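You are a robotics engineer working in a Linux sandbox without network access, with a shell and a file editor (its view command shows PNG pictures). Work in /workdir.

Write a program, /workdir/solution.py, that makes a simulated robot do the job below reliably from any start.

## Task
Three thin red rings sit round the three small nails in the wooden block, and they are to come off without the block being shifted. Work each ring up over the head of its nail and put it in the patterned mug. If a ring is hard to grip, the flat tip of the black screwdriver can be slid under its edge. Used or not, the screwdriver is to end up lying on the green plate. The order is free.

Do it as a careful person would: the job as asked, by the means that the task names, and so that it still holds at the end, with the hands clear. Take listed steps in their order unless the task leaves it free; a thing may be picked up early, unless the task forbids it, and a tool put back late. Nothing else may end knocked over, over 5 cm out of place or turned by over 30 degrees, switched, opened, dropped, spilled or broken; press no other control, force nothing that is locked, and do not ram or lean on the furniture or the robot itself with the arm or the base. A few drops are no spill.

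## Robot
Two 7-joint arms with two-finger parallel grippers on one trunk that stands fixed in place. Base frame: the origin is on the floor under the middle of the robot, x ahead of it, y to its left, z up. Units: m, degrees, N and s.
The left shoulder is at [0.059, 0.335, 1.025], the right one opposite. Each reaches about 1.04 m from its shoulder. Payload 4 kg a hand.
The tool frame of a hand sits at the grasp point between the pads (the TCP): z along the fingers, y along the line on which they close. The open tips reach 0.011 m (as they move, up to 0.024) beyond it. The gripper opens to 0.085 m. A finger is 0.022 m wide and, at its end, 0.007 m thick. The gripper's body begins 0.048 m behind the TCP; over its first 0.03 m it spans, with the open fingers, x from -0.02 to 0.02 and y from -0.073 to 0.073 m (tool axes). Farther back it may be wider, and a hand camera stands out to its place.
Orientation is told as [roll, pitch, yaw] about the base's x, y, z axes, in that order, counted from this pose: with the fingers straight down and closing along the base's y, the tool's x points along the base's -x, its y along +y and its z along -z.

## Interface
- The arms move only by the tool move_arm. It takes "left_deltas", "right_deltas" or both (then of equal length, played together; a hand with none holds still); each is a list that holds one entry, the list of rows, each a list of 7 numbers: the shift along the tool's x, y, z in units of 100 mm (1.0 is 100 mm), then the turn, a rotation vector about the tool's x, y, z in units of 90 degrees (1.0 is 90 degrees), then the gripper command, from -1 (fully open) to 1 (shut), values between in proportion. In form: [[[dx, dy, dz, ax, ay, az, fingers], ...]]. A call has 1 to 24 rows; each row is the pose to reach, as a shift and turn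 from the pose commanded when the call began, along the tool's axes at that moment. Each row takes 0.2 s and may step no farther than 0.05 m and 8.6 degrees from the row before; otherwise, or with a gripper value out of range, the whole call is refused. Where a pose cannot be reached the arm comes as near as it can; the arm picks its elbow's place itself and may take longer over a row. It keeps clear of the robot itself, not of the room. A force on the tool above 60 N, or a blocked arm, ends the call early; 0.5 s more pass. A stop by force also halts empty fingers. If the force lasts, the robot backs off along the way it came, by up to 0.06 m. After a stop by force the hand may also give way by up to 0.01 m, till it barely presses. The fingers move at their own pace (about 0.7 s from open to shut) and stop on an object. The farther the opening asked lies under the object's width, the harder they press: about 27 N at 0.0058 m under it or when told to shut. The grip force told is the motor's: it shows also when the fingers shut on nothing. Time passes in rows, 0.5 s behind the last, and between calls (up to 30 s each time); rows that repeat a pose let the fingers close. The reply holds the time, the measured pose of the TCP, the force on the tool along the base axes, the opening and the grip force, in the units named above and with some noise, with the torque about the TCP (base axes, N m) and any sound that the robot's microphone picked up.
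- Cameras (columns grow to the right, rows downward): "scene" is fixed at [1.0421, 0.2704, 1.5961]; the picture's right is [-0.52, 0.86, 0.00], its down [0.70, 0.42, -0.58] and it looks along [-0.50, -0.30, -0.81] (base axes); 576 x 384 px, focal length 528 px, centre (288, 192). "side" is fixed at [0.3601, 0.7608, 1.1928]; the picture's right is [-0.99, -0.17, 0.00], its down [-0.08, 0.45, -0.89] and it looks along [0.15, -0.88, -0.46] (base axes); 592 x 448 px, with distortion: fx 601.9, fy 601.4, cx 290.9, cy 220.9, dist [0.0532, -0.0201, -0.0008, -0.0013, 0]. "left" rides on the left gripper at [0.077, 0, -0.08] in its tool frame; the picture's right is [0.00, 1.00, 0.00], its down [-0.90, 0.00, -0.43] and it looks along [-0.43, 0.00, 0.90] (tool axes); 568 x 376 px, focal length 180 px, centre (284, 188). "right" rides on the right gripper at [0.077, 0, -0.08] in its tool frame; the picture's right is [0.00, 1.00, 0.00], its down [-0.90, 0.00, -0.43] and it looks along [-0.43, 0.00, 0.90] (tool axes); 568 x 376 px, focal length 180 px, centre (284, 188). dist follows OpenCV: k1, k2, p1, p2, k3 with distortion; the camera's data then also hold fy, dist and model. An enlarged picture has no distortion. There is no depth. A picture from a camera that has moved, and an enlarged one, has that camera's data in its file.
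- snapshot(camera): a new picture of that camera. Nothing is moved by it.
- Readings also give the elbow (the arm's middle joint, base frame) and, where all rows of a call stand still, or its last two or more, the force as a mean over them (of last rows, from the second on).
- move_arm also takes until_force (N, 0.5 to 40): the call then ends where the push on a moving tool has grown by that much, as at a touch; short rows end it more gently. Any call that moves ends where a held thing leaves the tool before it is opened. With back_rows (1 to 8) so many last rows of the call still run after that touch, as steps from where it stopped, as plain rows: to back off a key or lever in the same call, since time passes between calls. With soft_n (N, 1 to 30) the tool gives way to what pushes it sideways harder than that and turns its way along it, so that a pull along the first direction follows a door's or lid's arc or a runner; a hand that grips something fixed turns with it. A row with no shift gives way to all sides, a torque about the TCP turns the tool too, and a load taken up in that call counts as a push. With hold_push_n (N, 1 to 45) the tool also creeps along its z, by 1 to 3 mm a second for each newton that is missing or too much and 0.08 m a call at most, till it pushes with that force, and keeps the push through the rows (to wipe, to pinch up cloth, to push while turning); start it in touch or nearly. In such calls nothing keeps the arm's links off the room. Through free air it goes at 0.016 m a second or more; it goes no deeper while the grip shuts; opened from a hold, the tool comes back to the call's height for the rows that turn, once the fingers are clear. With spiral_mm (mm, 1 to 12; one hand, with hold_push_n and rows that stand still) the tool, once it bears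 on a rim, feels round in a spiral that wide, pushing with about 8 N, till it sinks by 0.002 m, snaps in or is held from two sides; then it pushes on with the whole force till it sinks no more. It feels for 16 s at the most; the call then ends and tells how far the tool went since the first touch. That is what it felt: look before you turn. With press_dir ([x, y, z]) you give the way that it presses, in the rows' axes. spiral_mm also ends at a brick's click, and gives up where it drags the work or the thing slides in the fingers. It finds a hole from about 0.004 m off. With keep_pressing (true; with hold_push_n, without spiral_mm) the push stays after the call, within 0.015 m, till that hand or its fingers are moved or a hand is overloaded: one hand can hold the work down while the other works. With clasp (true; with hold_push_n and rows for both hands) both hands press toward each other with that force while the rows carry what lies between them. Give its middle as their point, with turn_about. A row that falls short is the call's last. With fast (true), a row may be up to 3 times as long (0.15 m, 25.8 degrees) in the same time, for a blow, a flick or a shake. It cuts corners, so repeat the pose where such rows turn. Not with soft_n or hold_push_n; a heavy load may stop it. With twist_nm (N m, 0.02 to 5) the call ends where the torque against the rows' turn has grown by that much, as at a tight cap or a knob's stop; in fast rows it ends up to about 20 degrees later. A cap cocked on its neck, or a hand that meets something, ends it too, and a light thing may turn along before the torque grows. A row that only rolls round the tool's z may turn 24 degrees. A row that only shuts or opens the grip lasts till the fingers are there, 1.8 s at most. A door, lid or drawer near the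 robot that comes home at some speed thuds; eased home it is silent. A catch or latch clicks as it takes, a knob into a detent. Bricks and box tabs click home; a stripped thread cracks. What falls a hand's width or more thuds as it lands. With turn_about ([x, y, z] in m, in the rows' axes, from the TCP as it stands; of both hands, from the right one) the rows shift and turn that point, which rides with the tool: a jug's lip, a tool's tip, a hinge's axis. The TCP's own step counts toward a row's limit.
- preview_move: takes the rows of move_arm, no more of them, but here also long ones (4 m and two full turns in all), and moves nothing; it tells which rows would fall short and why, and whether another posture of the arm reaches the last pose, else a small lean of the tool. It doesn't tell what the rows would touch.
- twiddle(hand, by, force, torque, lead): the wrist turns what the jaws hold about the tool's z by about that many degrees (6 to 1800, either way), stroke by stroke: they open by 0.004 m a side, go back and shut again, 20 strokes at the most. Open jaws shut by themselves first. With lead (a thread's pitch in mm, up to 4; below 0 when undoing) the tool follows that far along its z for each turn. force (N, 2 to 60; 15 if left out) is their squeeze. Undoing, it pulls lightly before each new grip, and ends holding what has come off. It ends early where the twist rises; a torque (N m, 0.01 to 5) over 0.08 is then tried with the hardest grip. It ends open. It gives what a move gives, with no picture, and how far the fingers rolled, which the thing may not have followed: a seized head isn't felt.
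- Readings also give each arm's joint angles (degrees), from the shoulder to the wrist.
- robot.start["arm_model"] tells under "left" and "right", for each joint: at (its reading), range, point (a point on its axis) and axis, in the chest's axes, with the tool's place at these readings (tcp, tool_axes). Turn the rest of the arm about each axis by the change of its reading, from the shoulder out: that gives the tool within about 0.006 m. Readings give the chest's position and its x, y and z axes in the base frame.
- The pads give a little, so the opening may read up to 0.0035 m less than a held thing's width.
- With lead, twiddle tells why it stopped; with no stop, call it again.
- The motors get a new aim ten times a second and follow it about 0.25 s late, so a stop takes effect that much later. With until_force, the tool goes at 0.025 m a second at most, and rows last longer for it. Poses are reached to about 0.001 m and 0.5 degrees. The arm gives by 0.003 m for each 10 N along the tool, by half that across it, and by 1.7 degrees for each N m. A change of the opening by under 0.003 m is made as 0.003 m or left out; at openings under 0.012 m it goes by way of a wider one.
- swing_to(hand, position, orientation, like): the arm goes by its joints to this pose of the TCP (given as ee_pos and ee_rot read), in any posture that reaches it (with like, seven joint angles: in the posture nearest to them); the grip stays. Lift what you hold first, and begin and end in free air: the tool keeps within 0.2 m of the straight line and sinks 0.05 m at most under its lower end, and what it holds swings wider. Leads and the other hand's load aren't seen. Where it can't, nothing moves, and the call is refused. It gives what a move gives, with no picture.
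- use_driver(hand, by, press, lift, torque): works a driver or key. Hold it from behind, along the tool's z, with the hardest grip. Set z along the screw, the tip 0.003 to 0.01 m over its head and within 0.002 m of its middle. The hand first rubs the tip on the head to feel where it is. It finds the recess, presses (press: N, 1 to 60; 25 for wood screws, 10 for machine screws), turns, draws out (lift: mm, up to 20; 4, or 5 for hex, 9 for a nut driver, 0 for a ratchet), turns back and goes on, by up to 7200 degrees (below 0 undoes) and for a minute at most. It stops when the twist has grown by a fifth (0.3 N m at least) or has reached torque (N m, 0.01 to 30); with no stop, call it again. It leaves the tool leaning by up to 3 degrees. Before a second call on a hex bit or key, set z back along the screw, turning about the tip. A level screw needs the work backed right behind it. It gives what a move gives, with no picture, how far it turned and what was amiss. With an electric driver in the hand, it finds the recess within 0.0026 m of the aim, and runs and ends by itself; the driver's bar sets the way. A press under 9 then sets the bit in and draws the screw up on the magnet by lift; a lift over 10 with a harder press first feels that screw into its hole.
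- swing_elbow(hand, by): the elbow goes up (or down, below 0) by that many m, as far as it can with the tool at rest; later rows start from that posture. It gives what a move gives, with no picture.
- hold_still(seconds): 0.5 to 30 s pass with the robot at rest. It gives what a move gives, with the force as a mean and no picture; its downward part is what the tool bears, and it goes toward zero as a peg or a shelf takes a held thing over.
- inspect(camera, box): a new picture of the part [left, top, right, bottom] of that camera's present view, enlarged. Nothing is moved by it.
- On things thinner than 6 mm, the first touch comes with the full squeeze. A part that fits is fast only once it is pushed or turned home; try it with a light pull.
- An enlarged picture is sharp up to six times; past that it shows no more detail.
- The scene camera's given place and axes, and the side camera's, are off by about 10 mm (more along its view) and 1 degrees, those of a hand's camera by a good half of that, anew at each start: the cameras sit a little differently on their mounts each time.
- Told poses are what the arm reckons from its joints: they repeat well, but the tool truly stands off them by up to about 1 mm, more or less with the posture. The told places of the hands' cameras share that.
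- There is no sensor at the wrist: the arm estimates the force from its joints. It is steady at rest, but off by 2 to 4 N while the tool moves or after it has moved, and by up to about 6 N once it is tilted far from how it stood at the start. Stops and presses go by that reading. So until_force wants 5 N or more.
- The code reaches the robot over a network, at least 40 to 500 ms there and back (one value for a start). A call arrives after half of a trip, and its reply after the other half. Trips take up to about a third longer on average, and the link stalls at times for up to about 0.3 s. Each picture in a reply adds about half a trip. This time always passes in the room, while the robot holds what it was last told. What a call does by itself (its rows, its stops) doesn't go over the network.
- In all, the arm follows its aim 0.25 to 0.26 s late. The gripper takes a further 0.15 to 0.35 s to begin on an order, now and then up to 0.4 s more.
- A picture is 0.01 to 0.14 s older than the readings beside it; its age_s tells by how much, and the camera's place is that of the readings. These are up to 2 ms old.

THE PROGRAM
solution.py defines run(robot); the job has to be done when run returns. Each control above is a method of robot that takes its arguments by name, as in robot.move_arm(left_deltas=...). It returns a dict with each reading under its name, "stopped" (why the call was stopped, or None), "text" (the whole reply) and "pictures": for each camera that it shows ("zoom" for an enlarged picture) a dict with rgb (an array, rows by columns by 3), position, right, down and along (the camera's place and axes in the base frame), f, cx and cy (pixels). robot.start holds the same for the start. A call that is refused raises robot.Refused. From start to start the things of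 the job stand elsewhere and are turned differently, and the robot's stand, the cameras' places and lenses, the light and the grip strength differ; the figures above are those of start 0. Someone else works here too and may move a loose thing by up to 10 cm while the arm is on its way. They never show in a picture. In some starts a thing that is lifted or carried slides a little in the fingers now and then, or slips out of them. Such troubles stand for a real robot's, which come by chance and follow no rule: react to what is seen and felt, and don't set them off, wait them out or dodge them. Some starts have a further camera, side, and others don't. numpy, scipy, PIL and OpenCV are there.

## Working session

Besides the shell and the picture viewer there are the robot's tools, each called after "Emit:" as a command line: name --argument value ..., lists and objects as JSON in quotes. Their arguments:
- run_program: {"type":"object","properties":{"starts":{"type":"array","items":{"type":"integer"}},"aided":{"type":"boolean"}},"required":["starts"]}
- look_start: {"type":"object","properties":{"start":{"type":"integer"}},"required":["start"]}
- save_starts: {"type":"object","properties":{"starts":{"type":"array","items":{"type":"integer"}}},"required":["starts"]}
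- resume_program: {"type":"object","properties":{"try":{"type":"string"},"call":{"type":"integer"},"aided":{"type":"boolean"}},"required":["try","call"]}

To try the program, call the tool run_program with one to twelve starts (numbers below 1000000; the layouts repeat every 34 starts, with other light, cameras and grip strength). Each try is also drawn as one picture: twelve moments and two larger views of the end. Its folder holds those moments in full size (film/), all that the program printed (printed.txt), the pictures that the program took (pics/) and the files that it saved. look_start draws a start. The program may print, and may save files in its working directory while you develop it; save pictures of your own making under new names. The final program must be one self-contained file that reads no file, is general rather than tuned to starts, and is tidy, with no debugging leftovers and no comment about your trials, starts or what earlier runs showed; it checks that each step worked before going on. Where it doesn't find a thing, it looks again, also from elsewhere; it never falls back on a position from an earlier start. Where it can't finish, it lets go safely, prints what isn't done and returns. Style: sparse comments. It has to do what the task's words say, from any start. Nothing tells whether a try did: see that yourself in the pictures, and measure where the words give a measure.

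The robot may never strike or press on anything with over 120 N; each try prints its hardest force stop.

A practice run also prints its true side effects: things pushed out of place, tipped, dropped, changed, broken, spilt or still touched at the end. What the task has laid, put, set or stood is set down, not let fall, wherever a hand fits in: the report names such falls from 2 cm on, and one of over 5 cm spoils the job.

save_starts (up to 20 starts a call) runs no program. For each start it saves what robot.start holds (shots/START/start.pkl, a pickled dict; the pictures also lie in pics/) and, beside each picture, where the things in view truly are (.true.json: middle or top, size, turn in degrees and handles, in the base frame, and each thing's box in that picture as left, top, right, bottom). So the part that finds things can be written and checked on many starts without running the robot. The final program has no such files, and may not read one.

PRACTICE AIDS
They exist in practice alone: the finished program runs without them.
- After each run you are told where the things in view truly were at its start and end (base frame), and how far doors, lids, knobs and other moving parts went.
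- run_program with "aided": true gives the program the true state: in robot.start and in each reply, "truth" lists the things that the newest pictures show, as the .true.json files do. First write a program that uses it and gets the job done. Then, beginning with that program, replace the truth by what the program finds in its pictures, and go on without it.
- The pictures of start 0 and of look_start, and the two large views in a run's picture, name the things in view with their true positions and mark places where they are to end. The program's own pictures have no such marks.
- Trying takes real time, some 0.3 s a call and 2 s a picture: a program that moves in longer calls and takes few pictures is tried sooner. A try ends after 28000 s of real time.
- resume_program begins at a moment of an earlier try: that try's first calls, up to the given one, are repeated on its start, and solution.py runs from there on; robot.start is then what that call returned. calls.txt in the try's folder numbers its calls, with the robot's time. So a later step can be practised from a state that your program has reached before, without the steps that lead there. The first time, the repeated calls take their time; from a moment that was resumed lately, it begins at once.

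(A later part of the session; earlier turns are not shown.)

```bash
cd /workdir; cat > summ.py <<'E'
import json,glob,pickle,numpy as np
def truth(s):
    T={}
    for f in sorted(glob.glob(f'shots/{s}/pics/*.true.json')):
        for t in json.load(open(f))['things']:
            T[(t['name'],tuple(t['centre']))]=t
    return list(T.values())
if __name__=='__main__':
  for s in range(34):
    st=pickle.load(open(f'shots/{s}/start.pkl','rb'))
    print('==',s,list(st['pictures']),st['left_ee_pos'],st['left_ee_rot'],st['right_ee_pos'],st['right_ee_rot'],st['chest position'],st['pictures']['left']['f'],st['pictures']['left']['rgb'].shape)
    for t in sorted(truth(s),key=lambda t:t['name']):
        if 'nail'==t['name'][-4:] and t['name'][0]!='f': continue
        print('   ',t['name'],t['centre'],t.get('size'),t.get('yaw'),t.get('foot_top_z'),t.get('shut_open',''))
E
python3 summ.py
```

```text
== 0 ['scene', 'right', 'left', 'side'] [0.4676, 0.2782, 1.0333] [0.0, -0.1, 0.2] [0.528, -0.127, 1.0197] [0.1, 0.0, 0.0] [-0.0, 0.0001, 1.0247] 180.5 (376, 568, 3)
    blocking with nails [0.573, 0.078, 0.702] [0.089, 0.26, 0.089] -135.0 [0.658, 0.747] 
    first nail [0.516, 0.134, 0.761] None None None [0.0, 0.022]
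    flat screwdriver [0.476, 0.033, 0.673] [0.214, 0.034, 0.031] -37.0 [0.658, 0.689] 
    hose washer [0.516, 0.134, 0.749] [0.025, 0.025, 0.004] -135.0 [0.747, 0.75] 
    hose washer [0.573, 0.078, 0.749] [0.025, 0.025, 0.004] -135.0 [0.747, 0.75] 
    hose washer [0.629, 0.021, 0.749] [0.025, 0.025, 0.004] -90.0 [0.747, 0.75] 
    kettle lid [0.834, 0.416, 0.873] None None None [0.0, 82.0]
    kettle switch [0.724, 0.41, 0.696] None None None [0.0, 14.0]
    mug [0.578, 0.236, 0.698] [0.098, 0.066, 0.081] -143.0 [0.658, 0.739] 
    plate [0.765, -0.185, 0.669] [0.23, 0.23, 0.022] 171.0 [0.658, 0.68] 
== 1 ['scene', 'right', 'left', 'side'] [0.5008, 0.2128, 1.0419] [-0.1, 0.0, 0.2] [0.495, -0.2244, 0.9925] [0.0, 0.0, 0.0] [0.0, 0.0001, 1.025] 180.5 (376, 568, 3)
    blocking with nails [0.573, 0.007, 0.702] [0.089, 0.26, 0.089] -135.0 [0.658, 0.747] 
    first nail [0.516, 0.064, 0.761] None None None [0.0, 0.022]
    flat screwdriver [0.419, -0.028, 0.673] [0.214, 0.034, 0.031] -27.0 [0.658, 0.689] 
    hose washer [0.516, 0.064, 0.749] [0.025, 0.025, 0.004] -135.0 [0.747, 0.75] 
    hose washer [0.573, 0.007, 0.749] [0.025, 0.025, 0.004] -135.0 [0.747, 0.75] 
    hose washer [0.629, -0.049, 0.749] [0.025, 0.025, 0.004] -90.0 [0.747, 0.75] 
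    kettle lid [0.834, 0.345, 0.873] None None None [0.0, 82.0]
    kettle switch [0.724, 0.339, 0.696] None None None [0.0, 14.0]
    mug [0.736, 0.08, 0.698] [0.098, 0.066, 0.081] 12.0 [0.658, 0.739] 
    plate [0.806, -0.229, 0.669] [0.23, 0.23, 0.022] 143.0 [0.658, 0.68] 
== 2 ['scene', 'right', 'left', 'side'] [0.4988, 0.2154, 0.9669] [0.0, 0.0, 0.0] [0.5233, -0.1462, 1.0346] [0.0, -0.1, 0.0] [-0.0001, 0.0, 1.0248] 180.5 (376, 568, 3)
    blocking with nails [0.573, 0.078, 0.702] [0.089, 0.26, 0.089] -135.0 [0.658, 0.747] 
    first nail [0.516, 0.134, 0.761] None None None [0.0, 0.022]
    flat screwdriver [0.457, 0.014, 0.673] [0.214, 0.034, 0.031] -29.0 [0.658, 0.689] 
    hose washer [0.516, 0.134, 0.749] [0.025, 0.025, 0.004] -135.0 [0.747, 0.75] 
    hose washer [0.573, 0.078, 0.749] [0.025, 0.025, 0.004] -135.0 [0.747, 0.75] 
    hose washer [0.629, 0.021, 0.749] [0.025, 0.025, 0.004] -90.0 [0.747, 0.75] 
    kettle [0.822, 0.391, 0.772] [0.219, 0.156, 0.196] -115.0 [0.674, 0.87] 
    kettle lid [0.834, 0.416, 0.873] None None None [0.0, 82.0]
    kettle switch [0.724, 0.41, 0.696] None None None [0.0, 14.0]
    mug [0.68, 0.139, 0.698] [0.098, 0.066, 0.081] 129.0 [0.658, 0.739] 
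    plate [0.805, -0.151, 0.669] [0.23, 0.23, 0.022] -129.0 [0.658, 0.68] 
    plywood board [0.799, 0.163, 0.649] [0.78, 0.68, 0.018] -135.0 [0.64, 0.658] 
== 3 ['scene', 'right', 'left', 'side'] [0.5145, 0.1756, 1.0227] [0.0, 0.0, 0.0] [0.5036, -0.2054, 0.9716] [0.0, 0.0, 0.0] [-0.0, 0.0001, 1.0247] 180.5 (376, 568, 3)
    blocking with nails [0.537, 0.043, 0.702] [0.089, 0.26, 0.089] -135.0 [0.658, 0.747] 
    first nail [0.481, 0.099, 0.761] None None None [0.0, 0.022]
    flat screwdriver [0.491, -0.058, 0.673] [0.214, 0.034, 0.031] -46.0 [0.658, 0.689] 
    hose washer [0.481, 0.099, 0.749] [0.025, 0.025, 0.004] -135.0 [0.747, 0.75] 
    hose washer [0.537, 0.043, 0.749] [0.025, 0.025, 0.004] -135.0 [0.747, 0.75] 
    hose washer [0.594, -0.014, 0.749] [0.025, 0.025, 0.004] -90.0 [0.747, 0.75] 
    kettle [0.786, 0.356, 0.772] [0.219, 0.156, 0.196] -115.0 [0.674, 0.87] 
    kettle lid [0.799, 0.381, 0.873] None None None [0.0, 82.0]
    kettle switch [0.689, 0.375, 0.696] None None None [0.0, 14.0]
    mug [0.741, 0.104, 0.698] [0.098, 0.066, 0.081] 116.0 [0.658, 0.739] 
    plate [0.751, -0.188, 0.669] [0.23, 0.23, 0.022] -134.0 [0.658, 0.68] 
== 4 ['scene', 'right', 'left', 'side'] [0.3749, -0.0259, 1.0004] [0.0, 0.0, -0.1] [0.4328, -0.5579, 1.0596] [0.0, 0.0, -0.1] [-0.0, 0.0, 1.0248] 180.5 (376, 568, 3)
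    blocking with nails [0.36, -0.35, 0.702] [0.089, 0.26, 0.089] 180.0 [0.658, 0.747] 
    first nail [0.36, -0.27, 0.761] None None None [0.0, 0.022]
    flat screwdriver [0.241, -0.368, 0.673] [0.214, 0.034, 0.031] -102.0 [0.658, 0.689] 
    hose washer [0.36, -0.27, 0.749] [0.025, 0.025, 0.004] 180.0 [0.747, 0.75] 
    hose washer [0.36, -0.35, 0.749] [0.025, 0.025, 0.004] 180.0 [0.747, 0.75] 
    hose washer [0.36, -0.43, 0.749] [0.025, 0.025, 0.004] -135.0 [0.747, 0.75] 
    kettle cord [0.638, -0.689, 0.787] None None None 
    kettle plug [0.56, -0.801, 1.16] [0.028, 0.032, 0.034] 180.0 [1.144, 1.176] 
    microwave time dial [0.473, 0.126, 0.597] None None None [0.0, 330.0]
    mug [0.715, -0.492, 0.698] [0.098, 0.066, 0.081] -20.0 [0.658, 0.739] 
    plate [0.367, -0.672, 0.669] [0.23, 0.23, 0.022] -84.0 [0.658, 0.68] 
    plywood board [0.58, -0.45, 0.649] [0.78, 0.68, 0.018] 180.0 [0.64, 0.658] 
== 5 ['scene', 'right', 'left', 'side'] [0.4769, 0.2602, 1.0386] [0.0, 0.0, 0.0] [0.4946, -0.2256, 0.9798] [0.1, 0.0, -0.1] [0.0, -0.0, 1.0249] 180.5 (376, 568, 3)
    blocking with nails [0.537, 0.043, 0.702] [0.089, 0.26, 0.089] -135.0 [0.658, 0.747] 
    first nail [0.481, 0.099, 0.761] None None None [0.0, 0.022]
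    flat screwdriver [0.506, -0.137, 0.673] [0.214, 0.034, 0.031] 134.0 [0.658, 0.689] 
    hose washer [0.481, 0.099, 0.749] [0.025, 0.025, 0.004] -135.0 [0.747, 0.75] 
    hose washer [0.537, 0.043, 0.749] [0.025, 0.025, 0.004] -135.0 [0.747, 0.75] 
    hose washer [0.594, -0.014, 0.749] [0.025, 0.025, 0.004] -90.0 [0.747, 0.75] 
    kettle [0.786, 0.356, 0.772] [0.219, 0.156, 0.196] -115.0 [0.674, 0.87] 
    kettle lid [0.799, 0.381, 0.873] None None None [0.0, 82.0]
    kettle switch [0.689, 0.375, 0.696] None None None [0.0, 14.0]
    mug [0.607, 0.186, 0.698] [0.098, 0.066, 0.081] 42.0 [0.658, 0.739] 
    plate [0.764, -0.141, 0.669] [0.23, 0.23, 0.022] -135.0 [0.658, 0.68] 
== 6 ['scene', 'right', 'left', 'side'] [0.4669, 0.278, 1.0166] [0.0, 0.0, 0.1] [0.5324, -0.1063, 0.9905] [0.1, 0.1, 0.1] [-0.0, 0.0001, 1.0249] 180.5 (376, 568, 3)
    blocking with nails [0.573, 0.078, 0.702] [0.089, 0.26, 0.089] -135.0 [0.658, 0.747] 
    first nail [0.516, 0.134, 0.761] None None None [0.0, 0.022]
    flat screwdriver [0.465, 0.018, 0.673] [0.214, 0.034, 0.031] -60.0 [0.658, 0.689] 
    hose washer [0.516, 0.134, 0.749] [0.025, 0.025, 0.004] -135.0 [0.747, 0.75] 
    hose washer [0.573, 0.078, 0.749] [0.025, 0.025, 0.004] -135.0 [0.747, 0.75] 
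    hose washer [0.629, 0.021, 0.749] [0.025, 0.025, 0.004] -90.0 [0.747, 0.75] 
    kettle lid [0.834, 0.416, 0.873] None None None [0.0, 82.0]
    kettle switch [0.724, 0.41, 0.696] None None None [0.0, 14.0]
    mug [0.538, 0.323, 0.698] [0.098, 0.066, 0.081] 5.0 [0.658, 0.739] 
    plate [0.783, -0.182, 0.669] [0.23, 0.23, 0.022] -40.0 [0.658, 0.68] 
== 7 ['scene', 'right', 'left', 'side'] [0.5691, 0.2629, 0.9578] [0.0, -0.1, 0.0] [0.5095, -0.1876, 0.9807] [-0.1, 0.0, 0.2] [-0.0, 0.0001, 1.0246] 180.5 (376, 568, 3)
    blocking with nails [0.537, 0.043, 0.702] [0.089, 0.26, 0.089] -135.0 [0.658, 0.747] 
    first nail [0.481, 0.099, 0.761] None None None [0.0, 0.022]
    flat screwdriver [0.462, -0.055, 0.673] [0.214, 0.034, 0.031] 120.0 [0.658, 0.689] 
    hose washer [0.481, 0.099, 0.749] [0.025, 0.025, 0.004] -135.0 [0.747, 0.75] 
    hose washer [0.537, 0.043, 0.749] [0.025, 0.025, 0.004] -135.0 [0.747, 0.75] 
    hose washer [0.594, -0.014, 0.749] [0.025, 0.025, 0.004] -90.0 [0.747, 0.75] 
    kettle [0.786, 0.356, 0.772] [0.219, 0.156, 0.196] -115.0 [0.674, 0.87] 
    kettle base [0.799, 0.384, 0.669] [0.179, 0.179, 0.023] -115.0 [0.658, 0.681] 
    kettle lid [0.799, 0.381, 0.873] None None None [0.0, 82.0]
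    kettle switch [0.689, 0.375, 0.696] None None None [0.0, 14.0]
    mug [0.603, 0.203, 0.698] [0.098, 0.066, 0.081] 93.0 [0.658, 0.739] 
    plate [0.735, -0.22, 0.669] [0.23, 0.23, 0.022] -51.0 [0.658, 0.68] 
    plywood board [0.764, 0.127, 0.649] [0.78, 0.68, 0.018] -135.0 [0.64, 0.658] 
== 8 ['scene', 'right', 'left', 'side'] [0.5461, 0.2425, 0.9894] [0.0, 0.0, 0.0] [0.4467, -0.1095, 1.046] [0.0, -0.1, 0.0] [0.0001, 0.0001, 1.0249] 180.5 (376, 568, 3)
    blocking with nails [0.502, 0.078, 0.702] [0.089, 0.26, 0.089] -135.0 [0.658, 0.747] 
    first nail [0.445, 0.134, 0.761] None None None [0.0, 0.022]
    flat screwdriver [0.474, -0.05, 0.673] [0.214, 0.034, 0.031] -45.0 [0.658, 0.689] 
    hose washer [0.445, 0.134, 0.749] [0.025, 0.025, 0.004] -135.0 [0.747, 0.75] 
    hose washer [0.502, 0.078, 0.749] [0.025, 0.025, 0.004] -135.0 [0.747, 0.75] 
    hose washer [0.559, 0.021, 0.749] [0.025, 0.025, 0.004] -90.0 [0.747, 0.75] 
    kettle [0.751, 0.391, 0.772] [0.219, 0.156, 0.196] -115.0 [0.674, 0.87] 
    kettle base [0.764, 0.419, 0.669] [0.179, 0.179, 0.023] -115.0 [0.658, 0.681] 
    kettle lid [0.763, 0.416, 0.873] None None None [0.0, 82.0]
    kettle switch [0.653, 0.41, 0.696] None None None [0.0, 14.0]
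    mug [0.517, 0.217, 0.698] [0.098, 0.066, 0.081] -29.0 [0.658, 0.739] 
    plate [0.769, -0.137, 0.669] [0.23, 0.23, 0.022] 132.0 [0.658, 0.68] 
    plywood board [0.728, 0.163, 0.649] [0.78, 0.68, 0.018] -135.0 [0.64, 0.658] 
== 9 ['scene', 'right', 'left', 'side'] [0.4689, 0.2748, 1.0283] [0.0, 0.0, 0.0] [0.5232, -0.1459, 1.0361] [0.0, 0.0, 0.0] [0.0001, -0.0001, 1.0247] 180.5 (376, 568, 3)
    blocking with nails [0.502, 0.078, 0.702] [0.089, 0.26, 0.089] -135.0 [0.658, 0.747] 
    first nail [0.445, 0.134, 0.761] None None None [0.0, 0.022]
    flat screwdriver [0.354, 0.018, 0.673] [0.214, 0.034, 0.031] 141.0 [0.658, 0.689] 
    hose washer [0.445, 0.134, 0.749] [0.025, 0.025, 0.004] -135.0 [0.747, 0.75] 
    hose washer [0.502, 0.078, 0.749] [0.025, 0.025, 0.004] -135.0 [0.747, 0.75] 
    hose washer [0.559, 0.021, 0.749] [0.025, 0.025, 0.004] -90.0 [0.747, 0.75] 
    kettle [0.751, 0.391, 0.772] [0.219, 0.156, 0.196] -115.0 [0.674, 0.87] 
    kettle lid [0.763, 0.416, 0.873] None None None [0.0, 82.0]
    kettle switch [0.653, 0.41, 0.696] None None None [0.0, 14.0]
    mug [0.52, 0.228, 0.698] [0.098, 0.066, 0.081] 15.0 [0.658, 0.739] 
    plate [0.736, -0.134, 0.669] [0.23, 0.23, 0.022] -138.0 [0.658, 0.68] 
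== 10 ['scene', 'right', 'left', 'side'] [0.4765, 0.2614, 1.0512] [0.0, 0.0, 0.0] [0.5101, -0.1878, 1.0502] [0.0, 0.0, 0.0] [0.0002, 0.0001, 1.0247] 180.5 (376, 568, 3)
    blocking with nails [0.537, 0.043, 0.702] [0.089, 0.26, 0.089] -135.0 [0.658, 0.747] 
    first nail [0.481, 0.099, 0.761] None None None [0.0, 0.022]
    flat screwdriver [0.484, -0.098, 0.673] [0.214, 0.034, 0.031] 139.0 [0.658, 0.689] 
    hose washer [0.481, 0.099, 0.749] [0.025, 0.025, 0.004] -135.0 [0.747, 0.75] 
    hose washer [0.537, 0.043, 0.749] [0.025, 0.025, 0.004] -135.0 [0.747, 0.75] 
    hose washer [0.594, -0.014, 0.749] [0.025, 0.025, 0.004] -90.0 [0.747, 0.75] 
    kettle lid [0.799, 0.381, 0.873] None None None [0.0, 82.0]
    kettle switch [0.689, 0.375, 0.696] None None None [0.0, 14.0]
    mug [0.507, 0.262, 0.698] [0.098, 0.066, 0.081] -177.0 [0.658, 0.739] 
    plate [0.718, -0.263, 0.669] [0.23, 0.23, 0.022] 45.0 [0.658, 0.68] 
== 11 ['scene', 'right', 'left', 'side'] [0.4892, 0.2366, 1.0582] [0.0, 0.0, 0.1] [0.4948, -0.2245, 0.9739] [0.0, 0.0, 0.0] [-0.0, 0.0001, 1.0248] 180.5 (376, 568, 3)
    blocking with nails [0.573, 0.078, 0.702] [0.089, 0.26, 0.089] -135.0 [0.658, 0.747] 
    first nail [0.516, 0.134, 0.761] None None None [0.0, 0.022]
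    flat screwdriver [0.546, -0.09, 0.673] [0.214, 0.034, 0.031] -34.0 [0.658, 0.689] 
    hose washer [0.516, 0.134, 0.749] [0.025, 0.025, 0.004] -135.0 [0.747, 0.75] 
    hose washer [0.573, 0.078, 0.749] [0.025, 0.025, 0.004] -135.0 [0.747, 0.75] 
    hose washer [0.629, 0.021, 0.749] [0.025, 0.025, 0.004] -90.0 [0.747, 0.75] 
    kettle lid [0.834, 0.416, 0.873] None None None [0.0, 82.0]
    mug [0.634, 0.208, 0.698] [0.098, 0.066, 0.081] 138.0 [0.658, 0.739] 
    plate [0.83, -0.162, 0.669] [0.23, 0.23, 0.022] 135.0 [0.658, 0.68] 
== 12 ['scene', 'right', 'left', 'side'] [0.4891, 0.2375, 0.9854] [0.0, 0.0, 0.1] [0.4477, -0.1052, 1.0484] [0.0, 0.0, 0.0] [0.0001, 0.0001, 1.025] 180.5 (376, 568, 3)
    blocking with nails [0.573, 0.078, 0.702] [0.089, 0.26, 0.089] -135.0 [0.658, 0.747] 
    first nail [0.516, 0.134, 0.761] None None None [0.0, 0.022]
    flat screwdriver [0.501, 0.033, 0.673] [0.214, 0.034, 0.031] 134.0 [0.658, 0.689] 
    hose washer [0.516, 0.134, 0.749] [0.025, 0.025, 0.004] -135.0 [0.747, 0.75] 
    hose washer [0.573, 0.078, 0.749] [0.025, 0.025, 0.004] -135.0 [0.747, 0.75] 
    hose washer [0.629, 0.021, 0.749] [0.025, 0.025, 0.004] -90.0 [0.747, 0.75] 
    kettle [0.822, 0.391, 0.772] [0.219, 0.156, 0.196] -115.0 [0.674, 0.87] 
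    kettle lid [0.834, 0.416, 0.873] None None None [0.0, 82.0]
    kettle switch [0.724, 0.41, 0.696] None None None [0.0, 14.0]
    mug [0.64, 0.202, 0.698] [0.098, 0.066, 0.081] 99.0 [0.658, 0.739] 
    plate [0.799, -0.106, 0.669] [0.23, 0.23, 0.022] -135.0 [0.658, 0.68] 
== 13 ['scene', 'right', 'left', 'side'] [0.505, 0.1998, 1.0543] [0.0, 0.0, 0.0] [0.5443, -0.3005, 0.9539] [0.0, 0.1, 0.0] [-0.0, 0.0, 1.025] 180.5 (376, 568, 3)
    blocking with nails [0.537, 0.043, 0.702] [0.089, 0.26, 0.089] -135.0 [0.658, 0.747] 
    first nail [0.481, 0.099, 0.761] None None None [0.0, 0.022]
    flat screwdriver [0.434, -0.037, 0.673] [0.214, 0.034, 0.031] -50.0 [0.658, 0.689] 
    hose washer [0.481, 0.099, 0.749] [0.025, 0.025, 0.004] -135.0 [0.747, 0.75] 
    hose washer [0.537, 0.043, 0.749] [0.025, 0.025, 0.004] -135.0 [0.747, 0.75] 
    hose washer [0.594, -0.014, 0.749] [0.025, 0.025, 0.004] -90.0 [0.747, 0.75] 
    kettle lid [0.799, 0.381, 0.873] None None None [0.0, 82.0]
    kettle switch [0.689, 0.375, 0.696] None None None [0.0, 14.0]
    mug [0.715, 0.083, 0.698] [0.098, 0.066, 0.081] 69.0 [0.658, 0.739] 
    plate [0.776, -0.187, 0.669] [0.23, 0.23, 0.022] 129.0 [0.658, 0.68] 
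== 14 ['scene', 'right', 'left', 'side'] [0.4726, 0.2681, 1.035] [0.0, 0.0, 0.0] [0.5155, -0.1742, 1.0041] [0.0, 0.0, -0.1] [0.0, 0.0, 1.0249] 180.5 (376, 568, 3)
    blocking with nails [0.537, 0.043, 0.702] [0.089, 0.26, 0.089] -135.0 [0.658, 0.747] 
    first nail [0.481, 0.099, 0.761] None None None [0.0, 0.022]
    flat screwdriver [0.483, -0.063, 0.673] [0.214, 0.034, 0.031] -65.0 [0.658, 0.689] 
    hose washer [0.481, 0.099, 0.749] [0.025, 0.025, 0.004] -135.0 [0.747, 0.75] 
    hose washer [0.537, 0.043, 0.749] [0.025, 0.025, 0.004] -135.0 [0.747, 0.75] 
    hose washer [0.594, -0.014, 0.749] [0.025, 0.025, 0.004] -90.0 [0.747, 0.75] 
    kettle [0.786, 0.356, 0.772] [0.219, 0.156, 0.196] -115.0 [0.674, 0.87] 
    kettle lid [0.799, 0.381, 0.873] None None None [0.0, 82.0]
    kettle switch [0.689, 0.375, 0.696] None None None [0.0, 14.0]
    mug [0.582, 0.216, 0.698] [0.098, 0.066, 0.081] 124.0 [0.658, 0.739] 
< truncated lines 179-232 >
..., 0.022]
    flat screwdriver [0.499, -0.116, 0.673] [0.214, 0.034, 0.031] 133.0 [0.658, 0.689] 
    hose washer [0.481, 0.099, 0.749] [0.025, 0.025, 0.004] -135.0 [0.747, 0.75] 
    hose washer [0.537, 0.043, 0.749] [0.025, 0.025, 0.004] -135.0 [0.747, 0.75] 
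    hose washer [0.594, -0.014, 0.749] [0.025, 0.025, 0.004] -90.0 [0.747, 0.75] 
    kettle [0.786, 0.356, 0.772] [0.219, 0.156, 0.196] -115.0 [0.674, 0.87] 
    kettle base [0.799, 0.384, 0.669] [0.179, 0.179, 0.023] -115.0 [0.658, 0.681] 
    kettle lid [0.799, 0.381, 0.873] None None None [0.0, 82.0]
    kettle switch [0.689, 0.375, 0.696] None None None [0.0, 14.0]
    mug [0.52, 0.299, 0.698] [0.098, 0.066, 0.081] -129.0 [0.658, 0.739] 
    plate [0.763, -0.152, 0.669] [0.23, 0.23, 0.022] -136.0 [0.658, 0.68] 
    plywood board [0.764, 0.127, 0.649] [0.78, 0.68, 0.018] -135.0 [0.64, 0.658] 
== 20 ['scene', 'right', 'left', 'side'] [0.4991, 0.2153, 1.0113] [0.0, 0.0, 0.1] [0.5621, -0.2783, 0.9627] [0.0, 0.0, 0.0] [0.0001, -0.0001, 1.0246] 180.5 (376, 568, 3)
    blocking with nails [0.573, 0.007, 0.702] [0.089, 0.26, 0.089] -135.0 [0.658, 0.747] 
    first nail [0.516, 0.064, 0.761] None None None [0.0, 0.022]
    flat screwdriver [0.467, -0.024, 0.673] [0.214, 0.034, 0.031] 129.0 [0.658, 0.689] 
    hose washer [0.516, 0.064, 0.749] [0.025, 0.025, 0.004] -135.0 [0.747, 0.75] 
    hose washer [0.573, 0.007, 0.749] [0.025, 0.025, 0.004] -135.0 [0.747, 0.75] 
    hose washer [0.629, -0.049, 0.749] [0.025, 0.025, 0.004] -90.0 [0.747, 0.75] 
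    kettle [0.822, 0.32, 0.772] [0.219, 0.156, 0.196] -115.0 [0.674, 0.87] 
    kettle lid [0.834, 0.345, 0.873] None None None [0.0, 82.0]
    kettle switch [0.724, 0.339, 0.696] None None None [0.0, 14.0]
    mug [0.714, 0.143, 0.698] [0.098, 0.066, 0.081] 36.0 [0.658, 0.739] 
    plate [0.774, -0.232, 0.669] [0.23, 0.23, 0.022] 75.0 [0.658, 0.68] 
== 21 ['scene', 'right', 'left', 'side'] [0.4352, 0.1508, 1.0523] [0.0, -0.2, 0.0] [0.5107, -0.2732, 0.9818] [0.0, 0.0, 0.0] [-0.0, -0.0001, 1.0247] 180.5 (376, 568, 3)
    blocking with nails [0.537, -0.028, 0.702] [0.089, 0.26, 0.089] -135.0 [0.658, 0.747] 
    first nail [0.481, 0.028, 0.761] None None None [0.0, 0.022]
    flat screwdriver [0.479, -0.139, 0.673] [0.214, 0.034, 0.031] 119.0 [0.658, 0.689] 
    hose washer [0.481, 0.028, 0.749] [0.025, 0.025, 0.004] -135.0 [0.747, 0.75] 
    hose washer [0.537, -0.028, 0.749] [0.025, 0.025, 0.004] -135.0 [0.747, 0.75] 
    hose washer [0.594, -0.085, 0.749] [0.025, 0.025, 0.004] -90.0 [0.747, 0.75] 
    kettle lid [0.799, 0.31, 0.873] None None None [0.0, 82.0]
    mug [0.638, 0.068, 0.698] [0.098, 0.066, 0.081] 101.0 [0.658, 0.739] 
    plate [0.747, -0.266, 0.669] [0.23, 0.23, 0.022] 104.0 [0.658, 0.68] 
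== 22 ['scene', 'right', 'left', 'side'] [0.5326, 0.1056, 0.9931] [0.0, 0.0, -0.1] [0.4762, -0.2626, 0.9985] [0.0, -0.2, -0.1] [0.0, -0.0001, 1.0246] 180.5 (376, 568, 3)
    blocking with nails [0.537, -0.028, 0.702] [0.089, 0.26, 0.089] -135.0 [0.658, 0.747] 
    first nail [0.481, 0.028, 0.761] None None None [0.0, 0.022]
    flat screwdriver [0.471, -0.13, 0.673] [0.214, 0.034, 0.031] 138.0 [0.658, 0.689] 
    hose washer [0.481, 0.028, 0.749] [0.025, 0.025, 0.004] -135.0 [0.747, 0.75] 
    hose washer [0.537, -0.028, 0.749] [0.025, 0.025, 0.004] -135.0 [0.747, 0.75] 
    hose washer [0.594, -0.085, 0.749] [0.025, 0.025, 0.004] -90.0 [0.747, 0.75] 
    kettle [0.786, 0.285, 0.772] [0.219, 0.156, 0.196] -115.0 [0.674, 0.87] 
    kettle lid [0.799, 0.31, 0.873] None None None [0.0, 82.0]
    kettle switch [0.689, 0.304, 0.696] None None None [0.0, 14.0]
    mug [0.648, 0.105, 0.698] [0.098, 0.066, 0.081] 168.0 [0.658, 0.739] 
    plate [0.775, -0.287, 0.669] [0.23, 0.23, 0.022] 39.0 [0.658, 0.68] 
    plywood board [0.764, 0.057, 0.649] [0.78, 0.68, 0.018] -135.0 [0.64, 0.658] 
== 23 ['scene', 'right', 'left', 'side'] [0.517, 0.1684, 1.0079] [0.0, -0.1, 0.0] [0.4862, -0.2423, 0.989] [0.0, 0.0, 0.1] [-0.0, 0.0, 1.0249] 180.5 (376, 568, 3)
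    blocking with nails [0.537, 0.043, 0.702] [0.089, 0.26, 0.089] -135.0 [0.658, 0.747] 
    first nail [0.481, 0.099, 0.761] None None None [0.0, 0.022]
    flat screwdriver [0.509, -0.085, 0.673] [0.214, 0.034, 0.031] -45.0 [0.658, 0.689] 
    hose washer [0.481, 0.099, 0.749] [0.025, 0.025, 0.004] -135.0 [0.747, 0.75] 
    hose washer [0.537, 0.043, 0.749] [0.025, 0.025, 0.004] -135.0 [0.747, 0.75] 
    hose washer [0.594, -0.014, 0.749] [0.025, 0.025, 0.004] -90.0 [0.747, 0.75] 
    kettle [0.786, 0.356, 0.772] [0.219, 0.156, 0.196] -115.0 [0.674, 0.87] 
    kettle lid [0.799, 0.381, 0.873] None None None [0.0, 82.0]
    kettle switch [0.689, 0.375, 0.696] None None None [0.0, 14.0]
    mug [0.696, 0.071, 0.698] [0.098, 0.066, 0.081] -179.0 [0.658, 0.739] 
    plate [0.764, -0.141, 0.669] [0.23, 0.23, 0.022] -135.0 [0.658, 0.68] 
    plywood board [0.764, 0.127, 0.649] [0.78, 0.68, 0.018] -135.0 [0.64, 0.658] 
== 24 ['scene', 'right', 'left', 'side'] [0.5123, 0.182, 1.005] [0.0, -0.1, 0.1] [0.4953, -0.2216, 0.984] [0.1, 0.0, 0.1] [0.0002, -0.0001, 1.025] 180.5 (376, 568, 3)
    blocking with nails [0.608, 0.043, 0.702] [0.089, 0.26, 0.089] -135.0 [0.658, 0.747] 
    first nail [0.552, 0.099, 0.761] None None None [0.0, 0.022]
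    flat screwdriver [0.522, -0.073, 0.673] [0.214, 0.034, 0.031] -45.0 [0.658, 0.689] 
    hose washer [0.552, 0.099, 0.749] [0.025, 0.025, 0.004] -135.0 [0.747, 0.75] 
    hose washer [0.608, 0.043, 0.749] [0.025, 0.025, 0.004] -135.0 [0.747, 0.75] 
    hose washer [0.665, -0.014, 0.749] [0.025, 0.025, 0.004] -90.0 [0.747, 0.75] 
    kettle lid [0.869, 0.381, 0.873] None None None [0.0, 82.0]
    kettle switch [0.759, 0.375, 0.696] None None None [0.0, 14.0]
    mug [0.744, 0.051, 0.698] [0.098, 0.066, 0.081] -35.0 [0.658, 0.739] 
    plate [0.826, -0.216, 0.669] [0.23, 0.23, 0.022] -141.0 [0.658, 0.68] 
== 25 ['scene', 'right', 'left', 'side'] [0.44, 0.1337, 1.0511] [0.0, 0.0, 0.0] [0.4924, -0.2297, 1.0486] [0.0, 0.0, 0.0] [0.0001, 0.0001, 1.0248] 180.5 (376, 568, 3)
    blocking with nails [0.537, -0.028, 0.702] [0.089, 0.26, 0.089] -135.0 [0.658, 0.747] 
    first nail [0.481, 0.028, 0.761] None None None [0.0, 0.022]
    flat screwdriver [0.464, -0.134, 0.673] [0.214, 0.034, 0.031] -51.0 [0.658, 0.689] 
    hose washer [0.481, 0.028, 0.749] [0.025, 0.025, 0.004] -135.0 [0.747, 0.75] 
    hose washer [0.537, -0.028, 0.749] [0.025, 0.025, 0.004] -135.0 [0.747, 0.75] 
    hose washer [0.594, -0.085, 0.749] [0.025, 0.025, 0.004] -90.0 [0.747, 0.75] 
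    kettle lid [0.799, 0.31, 0.873] None None None [0.0, 82.0]
    mug [0.515, 0.232, 0.698] [0.098, 0.066, 0.081] 59.0 [0.658, 0.739] 
    plate [0.812, -0.208, 0.669] [0.23, 0.23, 0.022] 50.0 [0.658, 0.68] 
== 26 ['scene', 'right', 'left', 'side'] [0.5229, 0.3227, 0.9924] [0.0, 0.0, 0.0] [0.5301, -0.1201, 0.9598] [0.1, 0.0, 0.0] [0.0, 0.0, 1.0247] 180.5 (376, 568, 3)
    blocking with nails [0.502, 0.078, 0.702] [0.089, 0.26, 0.089] -135.0 [0.658, 0.747] 
    first nail [0.445, 0.134, 0.761] None None None [0.0, 0.022]
    flat screwdriver [0.398, 0.042, 0.673] [0.214, 0.034, 0.031] -38.0 [0.658, 0.689] 
    hose washer [0.445, 0.134, 0.749] [0.025, 0.025, 0.004] -135.0 [0.747, 0.75] 
    hose washer [0.502, 0.078, 0.749] [0.025, 0.025, 0.004] -135.0 [0.747, 0.75] 
    hose washer [0.559, 0.021, 0.749] [0.025, 0.025, 0.004] -90.0 [0.747, 0.75] 
    kettle [0.751, 0.391, 0.772] [0.219, 0.156, 0.196] -115.0 [0.674, 0.87] 
    kettle base [0.764, 0.42, 0.669] [0.179, 0.179, 0.023] -115.0 [0.658, 0.681] 
    kettle lid [0.763, 0.416, 0.873] None None None [0.0, 82.0]
    kettle switch [0.653, 0.41, 0.696] None None None [0.0, 14.0]
    mug [0.477, 0.343, 0.698] [0.098, 0.066, 0.081] 23.0 [0.658, 0.739] 
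    plate [0.737, -0.168, 0.669] [0.23, 0.23, 0.022] 55.0 [0.658, 0.68] 
    plywood board [0.728, 0.163, 0.649] [0.78, 0.68, 0.018] -135.0 [0.64, 0.658] 
== 27 ['scene', 'right', 'left', 'side'] [0.4659, 0.2814, 1.0471] [-0.1, 0.0, 0.2] [0.538, -0.0765, 1.0076] [0.0, 0.0, 0.0] [-0.0001, -0.0001, 1.0248] 180.5 (376, 568, 3)
    blocking with nails [0.537, 0.113, 0.702] [0.089, 0.26, 0.089] -135.0 [0.658, 0.747] 
    first nail [0.481, 0.17, 0.761] None None None [0.0, 0.022]
    flat screwdriver [0.457, -0.001, 0.673] [0.214, 0.034, 0.031] -44.0 [0.658, 0.689] 
    hose washer [0.481, 0.17, 0.749] [0.025, 0.025, 0.004] -135.0 [0.747, 0.75] 
    hose washer [0.537, 0.113, 0.749] [0.025, 0.025, 0.004] -135.0 [0.747, 0.75] 
    hose washer [0.594, 0.057, 0.749] [0.025, 0.025, 0.004] -90.0 [0.747, 0.75] 
    kettle lid [0.799, 0.451, 0.873] None None None [0.0, 82.0]
    kettle switch [0.689, 0.445, 0.696] None None None [0.0, 14.0]
    mug [0.522, 0.356, 0.698] [0.098, 0.066, 0.081] 68.0 [0.658, 0.739] 
    plate [0.788, -0.059, 0.669] [0.23, 0.23, 0.022] 126.0 [0.658, 0.68] 
== 28 ['scene', 'right', 'left', 'side'] [0.5803, 0.2756, 0.9511] [0.0, -0.2, 0.0] [0.5117, -0.1823, 1.0003] [0.0, -0.1, 0.1] [-0.0001, 0.0001, 1.0248] 180.5 (376, 568, 3)
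    blocking with nails [0.537, 0.043, 0.702] [0.089, 0.26, 0.089] -135.0 [0.658, 0.747] 
    first nail [0.481, 0.099, 0.761] None None None [0.0, 0.022]
    flat screwdriver [0.509, -0.085, 0.673] [0.214, 0.034, 0.031] -45.0 [0.658, 0.689] 
    hose washer [0.481, 0.099, 0.749] [0.025, 0.025, 0.004] -135.0 [0.747, 0.75] 
    hose washer [0.537, 0.043, 0.749] [0.025, 0.025, 0.004] -135.0 [0.747, 0.75] 
    hose washer [0.594, -0.014, 0.749] [0.025, 0.025, 0.004] -90.0 [0.747, 0.75] 
    kettle [0.786, 0.356, 0.772] [0.219, 0.156, 0.196] -115.0 [0.674, 0.87] 
    kettle base [0.799, 0.384, 0.669] [0.179, 0.179, 0.023] -115.0 [0.658, 0.681] 
    kettle lid [0.799, 0.381, 0.873] None None None [0.0, 82.0]
    kettle switch [0.689, 0.375, 0.696] None None None [0.0, 14.0]
    mug [0.678, 0.128, 0.698] [0.098, 0.066, 0.081] -82.0 [0.658, 0.739] 
    plate [0.764, -0.141, 0.669] [0.23, 0.23, 0.022] -135.0 [0.658, 0.68] 
    plywood board [0.764, 0.127, 0.649] [0.78, 0.68, 0.018] -135.0 [0.64, 0.658] 
== 29 ['scene', 'right', 'left', 'side'] [0.4424, 0.1268, 1.0484] [0.0, 0.0, 0.0] [0.4816, -0.2522, 1.01] [0.0, -0.1, -0.1] [0.0001, -0.0, 1.0249] 180.5 (376, 568, 3)
    blocking with nails [0.537, -0.028, 0.702] [0.089, 0.26, 0.089] -135.0 [0.658, 0.747] 
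    first nail [0.481, 0.028, 0.761] None None None [0.0, 0.022]
    flat screwdriver [0.509, -0.155, 0.673] [0.214, 0.034, 0.031] -45.0 [0.658, 0.689] 
    hose washer [0.481, 0.028, 0.749] [0.025, 0.025, 0.004] -135.0 [0.747, 0.75] 
    hose washer [0.537, -0.028, 0.749] [0.025, 0.025, 0.004] -135.0 [0.747, 0.75] 
    hose washer [0.594, -0.085, 0.749] [0.025, 0.025, 0.004] -90.0 [0.747, 0.75] 
    kettle lid [0.799, 0.31, 0.873] None None None [0.0, 82.0]
    mug [0.538, 0.239, 0.698] [0.098, 0.066, 0.081] -25.0 [0.658, 0.739] 
    plate [0.764, -0.212, 0.669] [0.23, 0.23, 0.022] -135.0 [0.658, 0.68] 
== 30 ['scene', 'right', 'left', 'side'] [0.5701, 0.2595, 0.9672] [0.0, 0.0, 0.0] [0.5232, -0.1469, 1.0293] [-0.1, 0.0, 0.0] [0.0, -0.0001, 1.0248] 180.5 (376, 568, 3)
    blocking with nails [0.537, 0.113, 0.702] [0.089, 0.26, 0.089] -135.0 [0.658, 0.747] 
    first nail [0.481, 0.17, 0.761] None None None [0.0, 0.022]
    flat screwdriver [0.458, 0.017, 0.673] [0.214, 0.034, 0.031] 143.0 [0.658, 0.689] 
    hose washer [0.481, 0.17, 0.749] [0.025, 0.025, 0.004] -135.0 [0.747, 0.75] 
    hose washer [0.537, 0.113, 0.749] [0.025, 0.025, 0.004] -135.0 [0.747, 0.75] 
    hose washer [0.594, 0.057, 0.749] [0.025, 0.025, 0.004] -90.0 [0.747, 0.75] 
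    kettle [0.786, 0.426, 0.772] [0.219, 0.156, 0.196] -115.0 [0.674, 0.87] 
    kettle base [0.799, 0.455, 0.669] [0.179, 0.179, 0.023] -115.0 [0.658, 0.681] 
    kettle lid [0.798, 0.451, 0.873] None None None [0.0, 82.0]
    kettle switch [0.689, 0.445, 0.696] None None None [0.0, 14.0]
    mug [0.68, 0.126, 0.698] [0.098, 0.066, 0.081] -46.0 [0.658, 0.739] 
    plate [0.791, -0.133, 0.669] [0.23, 0.23, 0.022] 136.0 [0.658, 0.68] 
    plywood board [0.764, 0.198, 0.649] [0.78, 0.68, 0.018] -135.0 [0.64, 0.658] 
== 31 ['scene', 'right', 'left', 'side'] [0.4787, 0.2591, 1.03] [0.1, -0.1, 0.0] [0.5296, -0.1237, 0.9747] [0.1, -0.1, 0.0] [-0.0001, 0.0001, 1.0246] 180.5 (376, 568, 3)
    blocking with nails [0.537, 0.113, 0.702] [0.089, 0.26, 0.089] -135.0 [0.658, 0.747] 
    first nail [0.481, 0.17, 0.761] None None None [0.0, 0.022]
    flat screwdriver [0.464, 0.027, 0.673] [0.214, 0.034, 0.031] -57.0 [0.658, 0.689] 
    hose washer [0.481, 0.17, 0.749] [0.025, 0.025, 0.004] -135.0 [0.747, 0.75] 
    hose washer [0.537, 0.113, 0.749] [0.025, 0.025, 0.004] -135.0 [0.747, 0.75] 
    hose washer [0.594, 0.057, 0.749] [0.025, 0.025, 0.004] -90.0 [0.747, 0.75] 
    kettle lid [0.798, 0.451, 0.873] None None None [0.0, 82.0]
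    kettle switch [0.689, 0.445, 0.696] None None None [0.0, 14.0]
    mug [0.633, 0.172, 0.698] [0.098, 0.066, 0.081] -63.0 [0.658, 0.739] 
    plate [0.763, -0.097, 0.669] [0.23, 0.23, 0.022] 159.0 [0.658, 0.68] 
== 32 ['scene', 'right', 'left', 'side'] [0.4419, 0.1286, 1.0455] [0.0, -0.1, 0.0] [0.5364, -0.2266, 0.9576] [0.0, 0.1, 0.0] [0.0, 0.0001, 1.0249] 180.5 (376, 568, 3)
    blocking with nails [0.573, 0.007, 0.702] [0.089, 0.26, 0.089] -135.0 [0.658, 0.747] 
    first nail [0.516, 0.064, 0.761] None None None [0.0, 0.022]
    flat screwdriver [0.517, -0.104, 0.673] [0.214, 0.034, 0.031] -31.0 [0.658, 0.689] 
    hose washer [0.516, 0.064, 0.749] [0.025, 0.025, 0.004] -135.0 [0.747, 0.75] 
    hose washer [0.573, 0.007, 0.749] [0.025, 0.025, 0.004] -135.0 [0.747, 0.75] 
    hose washer [0.629, -0.049, 0.749] [0.025, 0.025, 0.004] -90.0 [0.747, 0.75] 
    mug [0.718, 0.048, 0.698] [0.098, 0.066, 0.081] 105.0 [0.658, 0.739] 
    plate [0.815, -0.201, 0.669] [0.23, 0.23, 0.022] -36.0 [0.658, 0.68] 
== 33 ['scene', 'right', 'left', 'side'] [0.55, 0.2337, 0.9541] [0.0, 0.0, 0.0] [0.4392, -0.1352, 1.0502] [-0.1, 0.0, 0.0] [-0.0002, -0.0, 1.0249] 180.5 (376, 568, 3)
    blocking with nails [0.502, 0.078, 0.702] [0.089, 0.26, 0.089] -135.0 [0.658, 0.747] 
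    first nail [0.445, 0.134, 0.761] None None None [0.0, 0.022]
    flat screwdriver [0.46, -0.003, 0.673] [0.214, 0.034, 0.031] 131.0 [0.658, 0.689] 
    hose washer [0.445, 0.134, 0.749] [0.025, 0.025, 0.004] -135.0 [0.747, 0.75] 
    hose washer [0.502, 0.078, 0.749] [0.025, 0.025, 0.004] -135.0 [0.747, 0.75] 
    hose washer [0.559, 0.021, 0.749] [0.025, 0.025, 0.004] -90.0 [0.747, 0.75] 
    kettle [0.751, 0.391, 0.772] [0.219, 0.156, 0.196] -115.0 [0.674, 0.87] 
    kettle base [0.764, 0.419, 0.669] [0.179, 0.179, 0.023] -115.0 [0.658, 0.681] 
    kettle lid [0.763, 0.416, 0.873] None None None [0.0, 82.0]
    kettle switch [0.653, 0.41, 0.696] None None None [0.0, 14.0]
    mug [0.677, 0.127, 0.698] [0.098, 0.066, 0.081] 14.0 [0.658, 0.739] 
    plate [0.716, -0.17, 0.669] [0.23, 0.23, 0.022] -12.0 [0.658, 0.68] 
    plywood board [0.728, 0.163, 0.649] [0.78, 0.68, 0.018] -135.0 [0.64, 0.658] 
```

```bash
cd /workdir; cat > summ2.py <<'E'
from summ import *
for s in range(34):
    st=pickle.load(open(f'shots/{s}/start.pkl','rb'))
    T={t['name']:t for t in truth(s)}
    b=T['blocking with nails'];c=np.array(b['centre']);a=np.radians(b['yaw']);R=np.array([[np.cos(a),np.sin(a)],[-np.sin(a),np.cos(a)]])
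    o=f"{s:2d} {len(st['pictures'])} blk {c[:2]} {b['yaw']:.0f} "
    for n in ['flat screwdriver','mug','plate']:
        t=T[n]; o+=f" | {n[:5]} {np.round(R@(np.array(t['centre'])-c)[:2],3)} {(t['yaw']-b['yaw']+180)%360-180:.0f}"
    print(o, st['pictures']['scene']['position'], st['pictures']['scene']['f'])
E
python3 summ2.py
cat > mont.py <<'E'
import sys,cv2,numpy as np,pickle
cam=sys.argv[1]; ss=[int(a) for a in sys.argv[3:]]
ims=[]
for s in ss:
    st=pickle.load(open(f'shots/{s}/start.pkl','rb'))
    im=st['pictures'][cam]['rgb'][:,:,::-1].copy()
    cv2.putText(im,str(s),(5,25),0,0.9,(0,255,255),2); ims.append(im)
while len(ims)%3: ims.append(ims[0]*0)
cv2.imwrite(sys.argv[2],np.vstack([np.hstack(ims[i:i+3]) for i in range(0,len(ims),3)]))
E
mkdir -p v; python3 mont.py scene v/a.png 0 1 2 3 4 5 6 7 8 9 10 11;  python3 mont.py left v/b.png 0 1 2 3 4 5 6 7 8 9 10 11
```

```text
 0 4 blk [0.573 0.078] -135  | flat  [ 0.1   -0.037] 98 | mug [-0.115 -0.108] -8 | plate [0.05  0.322] -54 [1.0421 0.2704 1.5961] 527.5
 1 4 blk [0.573 0.007] -135  | flat  [ 0.134 -0.084] 108 | mug [-0.167  0.064] 147 | plate [0.002 0.332] -82 [1.0777 0.3441 1.501 ] 527.5
 2 4 blk [0.573 0.078] -135  | flat  [ 0.127 -0.037] 106 | mug [-0.119  0.033] -96 | plate [-0.002  0.326] 6 [0.9211 0.4139 1.534 ] 527.5
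 3 4 blk [0.537 0.043] -135  | flat  [0.104 0.039] 89 | mug [-0.187  0.101] -109 | plate [0.012 0.315] 1 [0.8713 0.5334 1.4782] 527.5
 4 4 blk [ 0.36 -0.35] 180  | flat  [0.119 0.018] 78 | mug [-0.355  0.142] 160 | plate [-0.007  0.322] 96 [1.0002 0.0024 1.4992] 527.5
 5 4 blk [0.537 0.043] -135  | flat  [0.149 0.105] -91 | mug [-0.151 -0.052] 177 | plate [-0.03   0.291] 0 [0.9005 0.5905 1.3263] 527.5
 6 4 blk [0.573 0.078] -135  | flat  [ 0.119 -0.034] 75 | mug [-0.148 -0.198] 140 | plate [0.035 0.332] 95 [0.759  0.7292 1.4383] 514.8
 7 4 blk [0.537 0.043] -135  | flat  [0.122 0.016] -105 | mug [-0.16  -0.066] -132 | plate [0.046 0.326] 84 [1.0491 0.4125 1.4712] 527.5
 8 4 blk [0.502 0.078] -135  | flat  [0.11  0.071] 90 | mug [-0.109 -0.088] 106 | plate [-0.037  0.341] -93 [0.1615 0.3163 1.5484] 450.2
 9 4 blk [0.502 0.078] -135  | flat  [ 0.147 -0.062] -84 | mug [-0.119 -0.093] 150 | plate [-0.016  0.315] -3 [0.8416 0.5927 1.3847] 514.7
10 4 blk [0.537 0.043] -135  | flat  [0.137 0.062] -86 | mug [-0.134 -0.176] -42 | plate [0.088 0.344] -180 [0.9969 0.4203 1.5247] 527.5
11 4 blk [0.573 0.078] -135  | flat  [0.138 0.1  ] 101 | mug [-0.135 -0.049] -87 | plate [-0.012  0.351] -90 [0.7077 0.5808 1.4384] 480.5
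12 4 blk [0.573 0.078] -135  | flat  [ 0.083 -0.019] -91 | mug [-0.135 -0.04 ] -126 | plate [-0.03  0.29] 0 [ 0.2579 -0.609   1.2621] 527.5
13 4 blk [0.537 0.043] -135  | flat  [ 0.129 -0.016] 85 | mug [-0.154  0.098] -156 | plate [-0.006  0.332] -96 [1.1013 0.1994 1.5173] 527.5
14 4 blk [0.537 0.043] -135  | flat  [0.113 0.037] 70 | mug [-0.154 -0.091] -101 | plate [-0.033  0.333] 26 [0.8619 0.4216 1.5602] 527.5
15 4 blk [0.573 0.078] -135  | flat  [0.123 0.174] 91 | mug [-0.188  0.089] -161 | plate [-0.029  0.323] 90 [0.8945 0.5977 1.4105] 449.9
16 4 blk [0.573 0.007] -135  | flat  [ 0.094 -0.008] 84 | mug [-0.153 -0.162] 132 | plate [-0.045  0.317] -89 [ 0.313  -0.7123  1.3052] 527.5
17 4 blk [0.502 0.078] -135  | flat  [0.134 0.263] -89 | mug [-0.177 -0.066] 144 | plate [-0.061  0.267] 4 [0.9758 0.4897 1.4293] 527.5
18 4 blk [0.537 0.043] -135  | flat  [0.11  0.071] 90 | mug [-0.114 -0.093] -160 | plate [-0.03   0.291] 0 [0.7205 0.565  1.4343] 477.0
19 4 blk [0.537 0.043] -135  | flat  [0.139 0.086] -92 | mug [-0.169 -0.193] 6 | plate [-0.022  0.298] -1 [ 0.2443 -0.6215  1.3685] 479.9
20 4 blk [0.573 0.007] -135  | flat  [ 0.097 -0.053] -96 | mug [-0.196  0.004] 171 | plate [0.027 0.311] -150 [0.4198 0.673  1.3352] 527.5
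21 4 blk [ 0.537 -0.028] -135  | flat  [0.12  0.037] -106 | mug [-0.139  0.004] -124 | plate [0.02  0.317] -121 [0.9714 0.4142 1.5036] 527.5
22 4 blk [ 0.537 -0.028] -135  | flat  [0.119 0.025] -87 | mug [-0.173 -0.016] -57 | plate [0.015 0.351] 174 [0.6686 0.5515 1.4706] 527.5
23 4 blk [0.537 0.043] -135  | flat  [0.11  0.071] 90 | mug [-0.132  0.093] -44 | plate [-0.03   0.291] 0 [0.3113 0.6097 1.3193] 527.5
24 4 blk [0.608 0.043] -135  | flat  [0.143 0.021] 90 | mug [-0.102  0.091] 100 | plate [0.029 0.337] -6 [1.1277 0.3948 1.3893] 527.5
25 4 blk [ 0.537 -0.028] -135  | flat  [0.127 0.023] 84 | mug [-0.168 -0.199] -166 | plate [-0.067  0.322] -175 [ 0.339  -0.7217  1.4046] 457.6
26 4 blk [0.502 0.078] -135  | flat  [ 0.099 -0.048] 97 | mug [-0.17  -0.205] 158 | plate [0.008 0.34 ] -170 [0.1777 0.7587 1.3106] 505.6
27 4 blk [0.537 0.113] -135  | flat  [0.137 0.024] 91 | mug [-0.161 -0.182] -157 | plate [-0.056  0.299] -99 [1.0693 0.2392 1.5622] 484.3
28 4 blk [0.537 0.043] -135  | flat  [0.11  0.071] 90 | mug [-0.16  0.04] 53 | plate [-0.03   0.291] 0 [0.9722 0.4525 1.4664] 527.5
29 4 blk [ 0.537 -0.028] -135  | flat  [0.11 0.07] 90 | mug [-0.19  -0.188] 110 | plate [-0.03   0.291] 0 [0.9305 0.492  1.4908] 527.5
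30 4 blk [0.537 0.113] -135  | flat  [0.124 0.012] -82 | mug [-0.11   0.092] 89 | plate [-0.006  0.354] -89 [0.8575 0.5023 1.5075] 527.5
31 4 blk [0.537 0.113] -135  | flat  [0.112 0.009] 78 | mug [-0.11   0.026] 72 | plate [-0.011  0.308] -66 [0.6637 0.6341 1.4524] 527.5
32 4 blk [0.573 0.007] -135  | flat  [0.118 0.039] 104 | mug [-0.132  0.074] -120 | plate [-0.024  0.318] 99 [0.5433 0.4535 1.5449] 527.5
33 4 blk [0.502 0.078] -135  | flat  [0.087 0.028] -94 | mug [-0.158  0.089] 149 | plate [0.024 0.327] 123 [ 0.1229 -0.5664  1.374 ] 527.5
```

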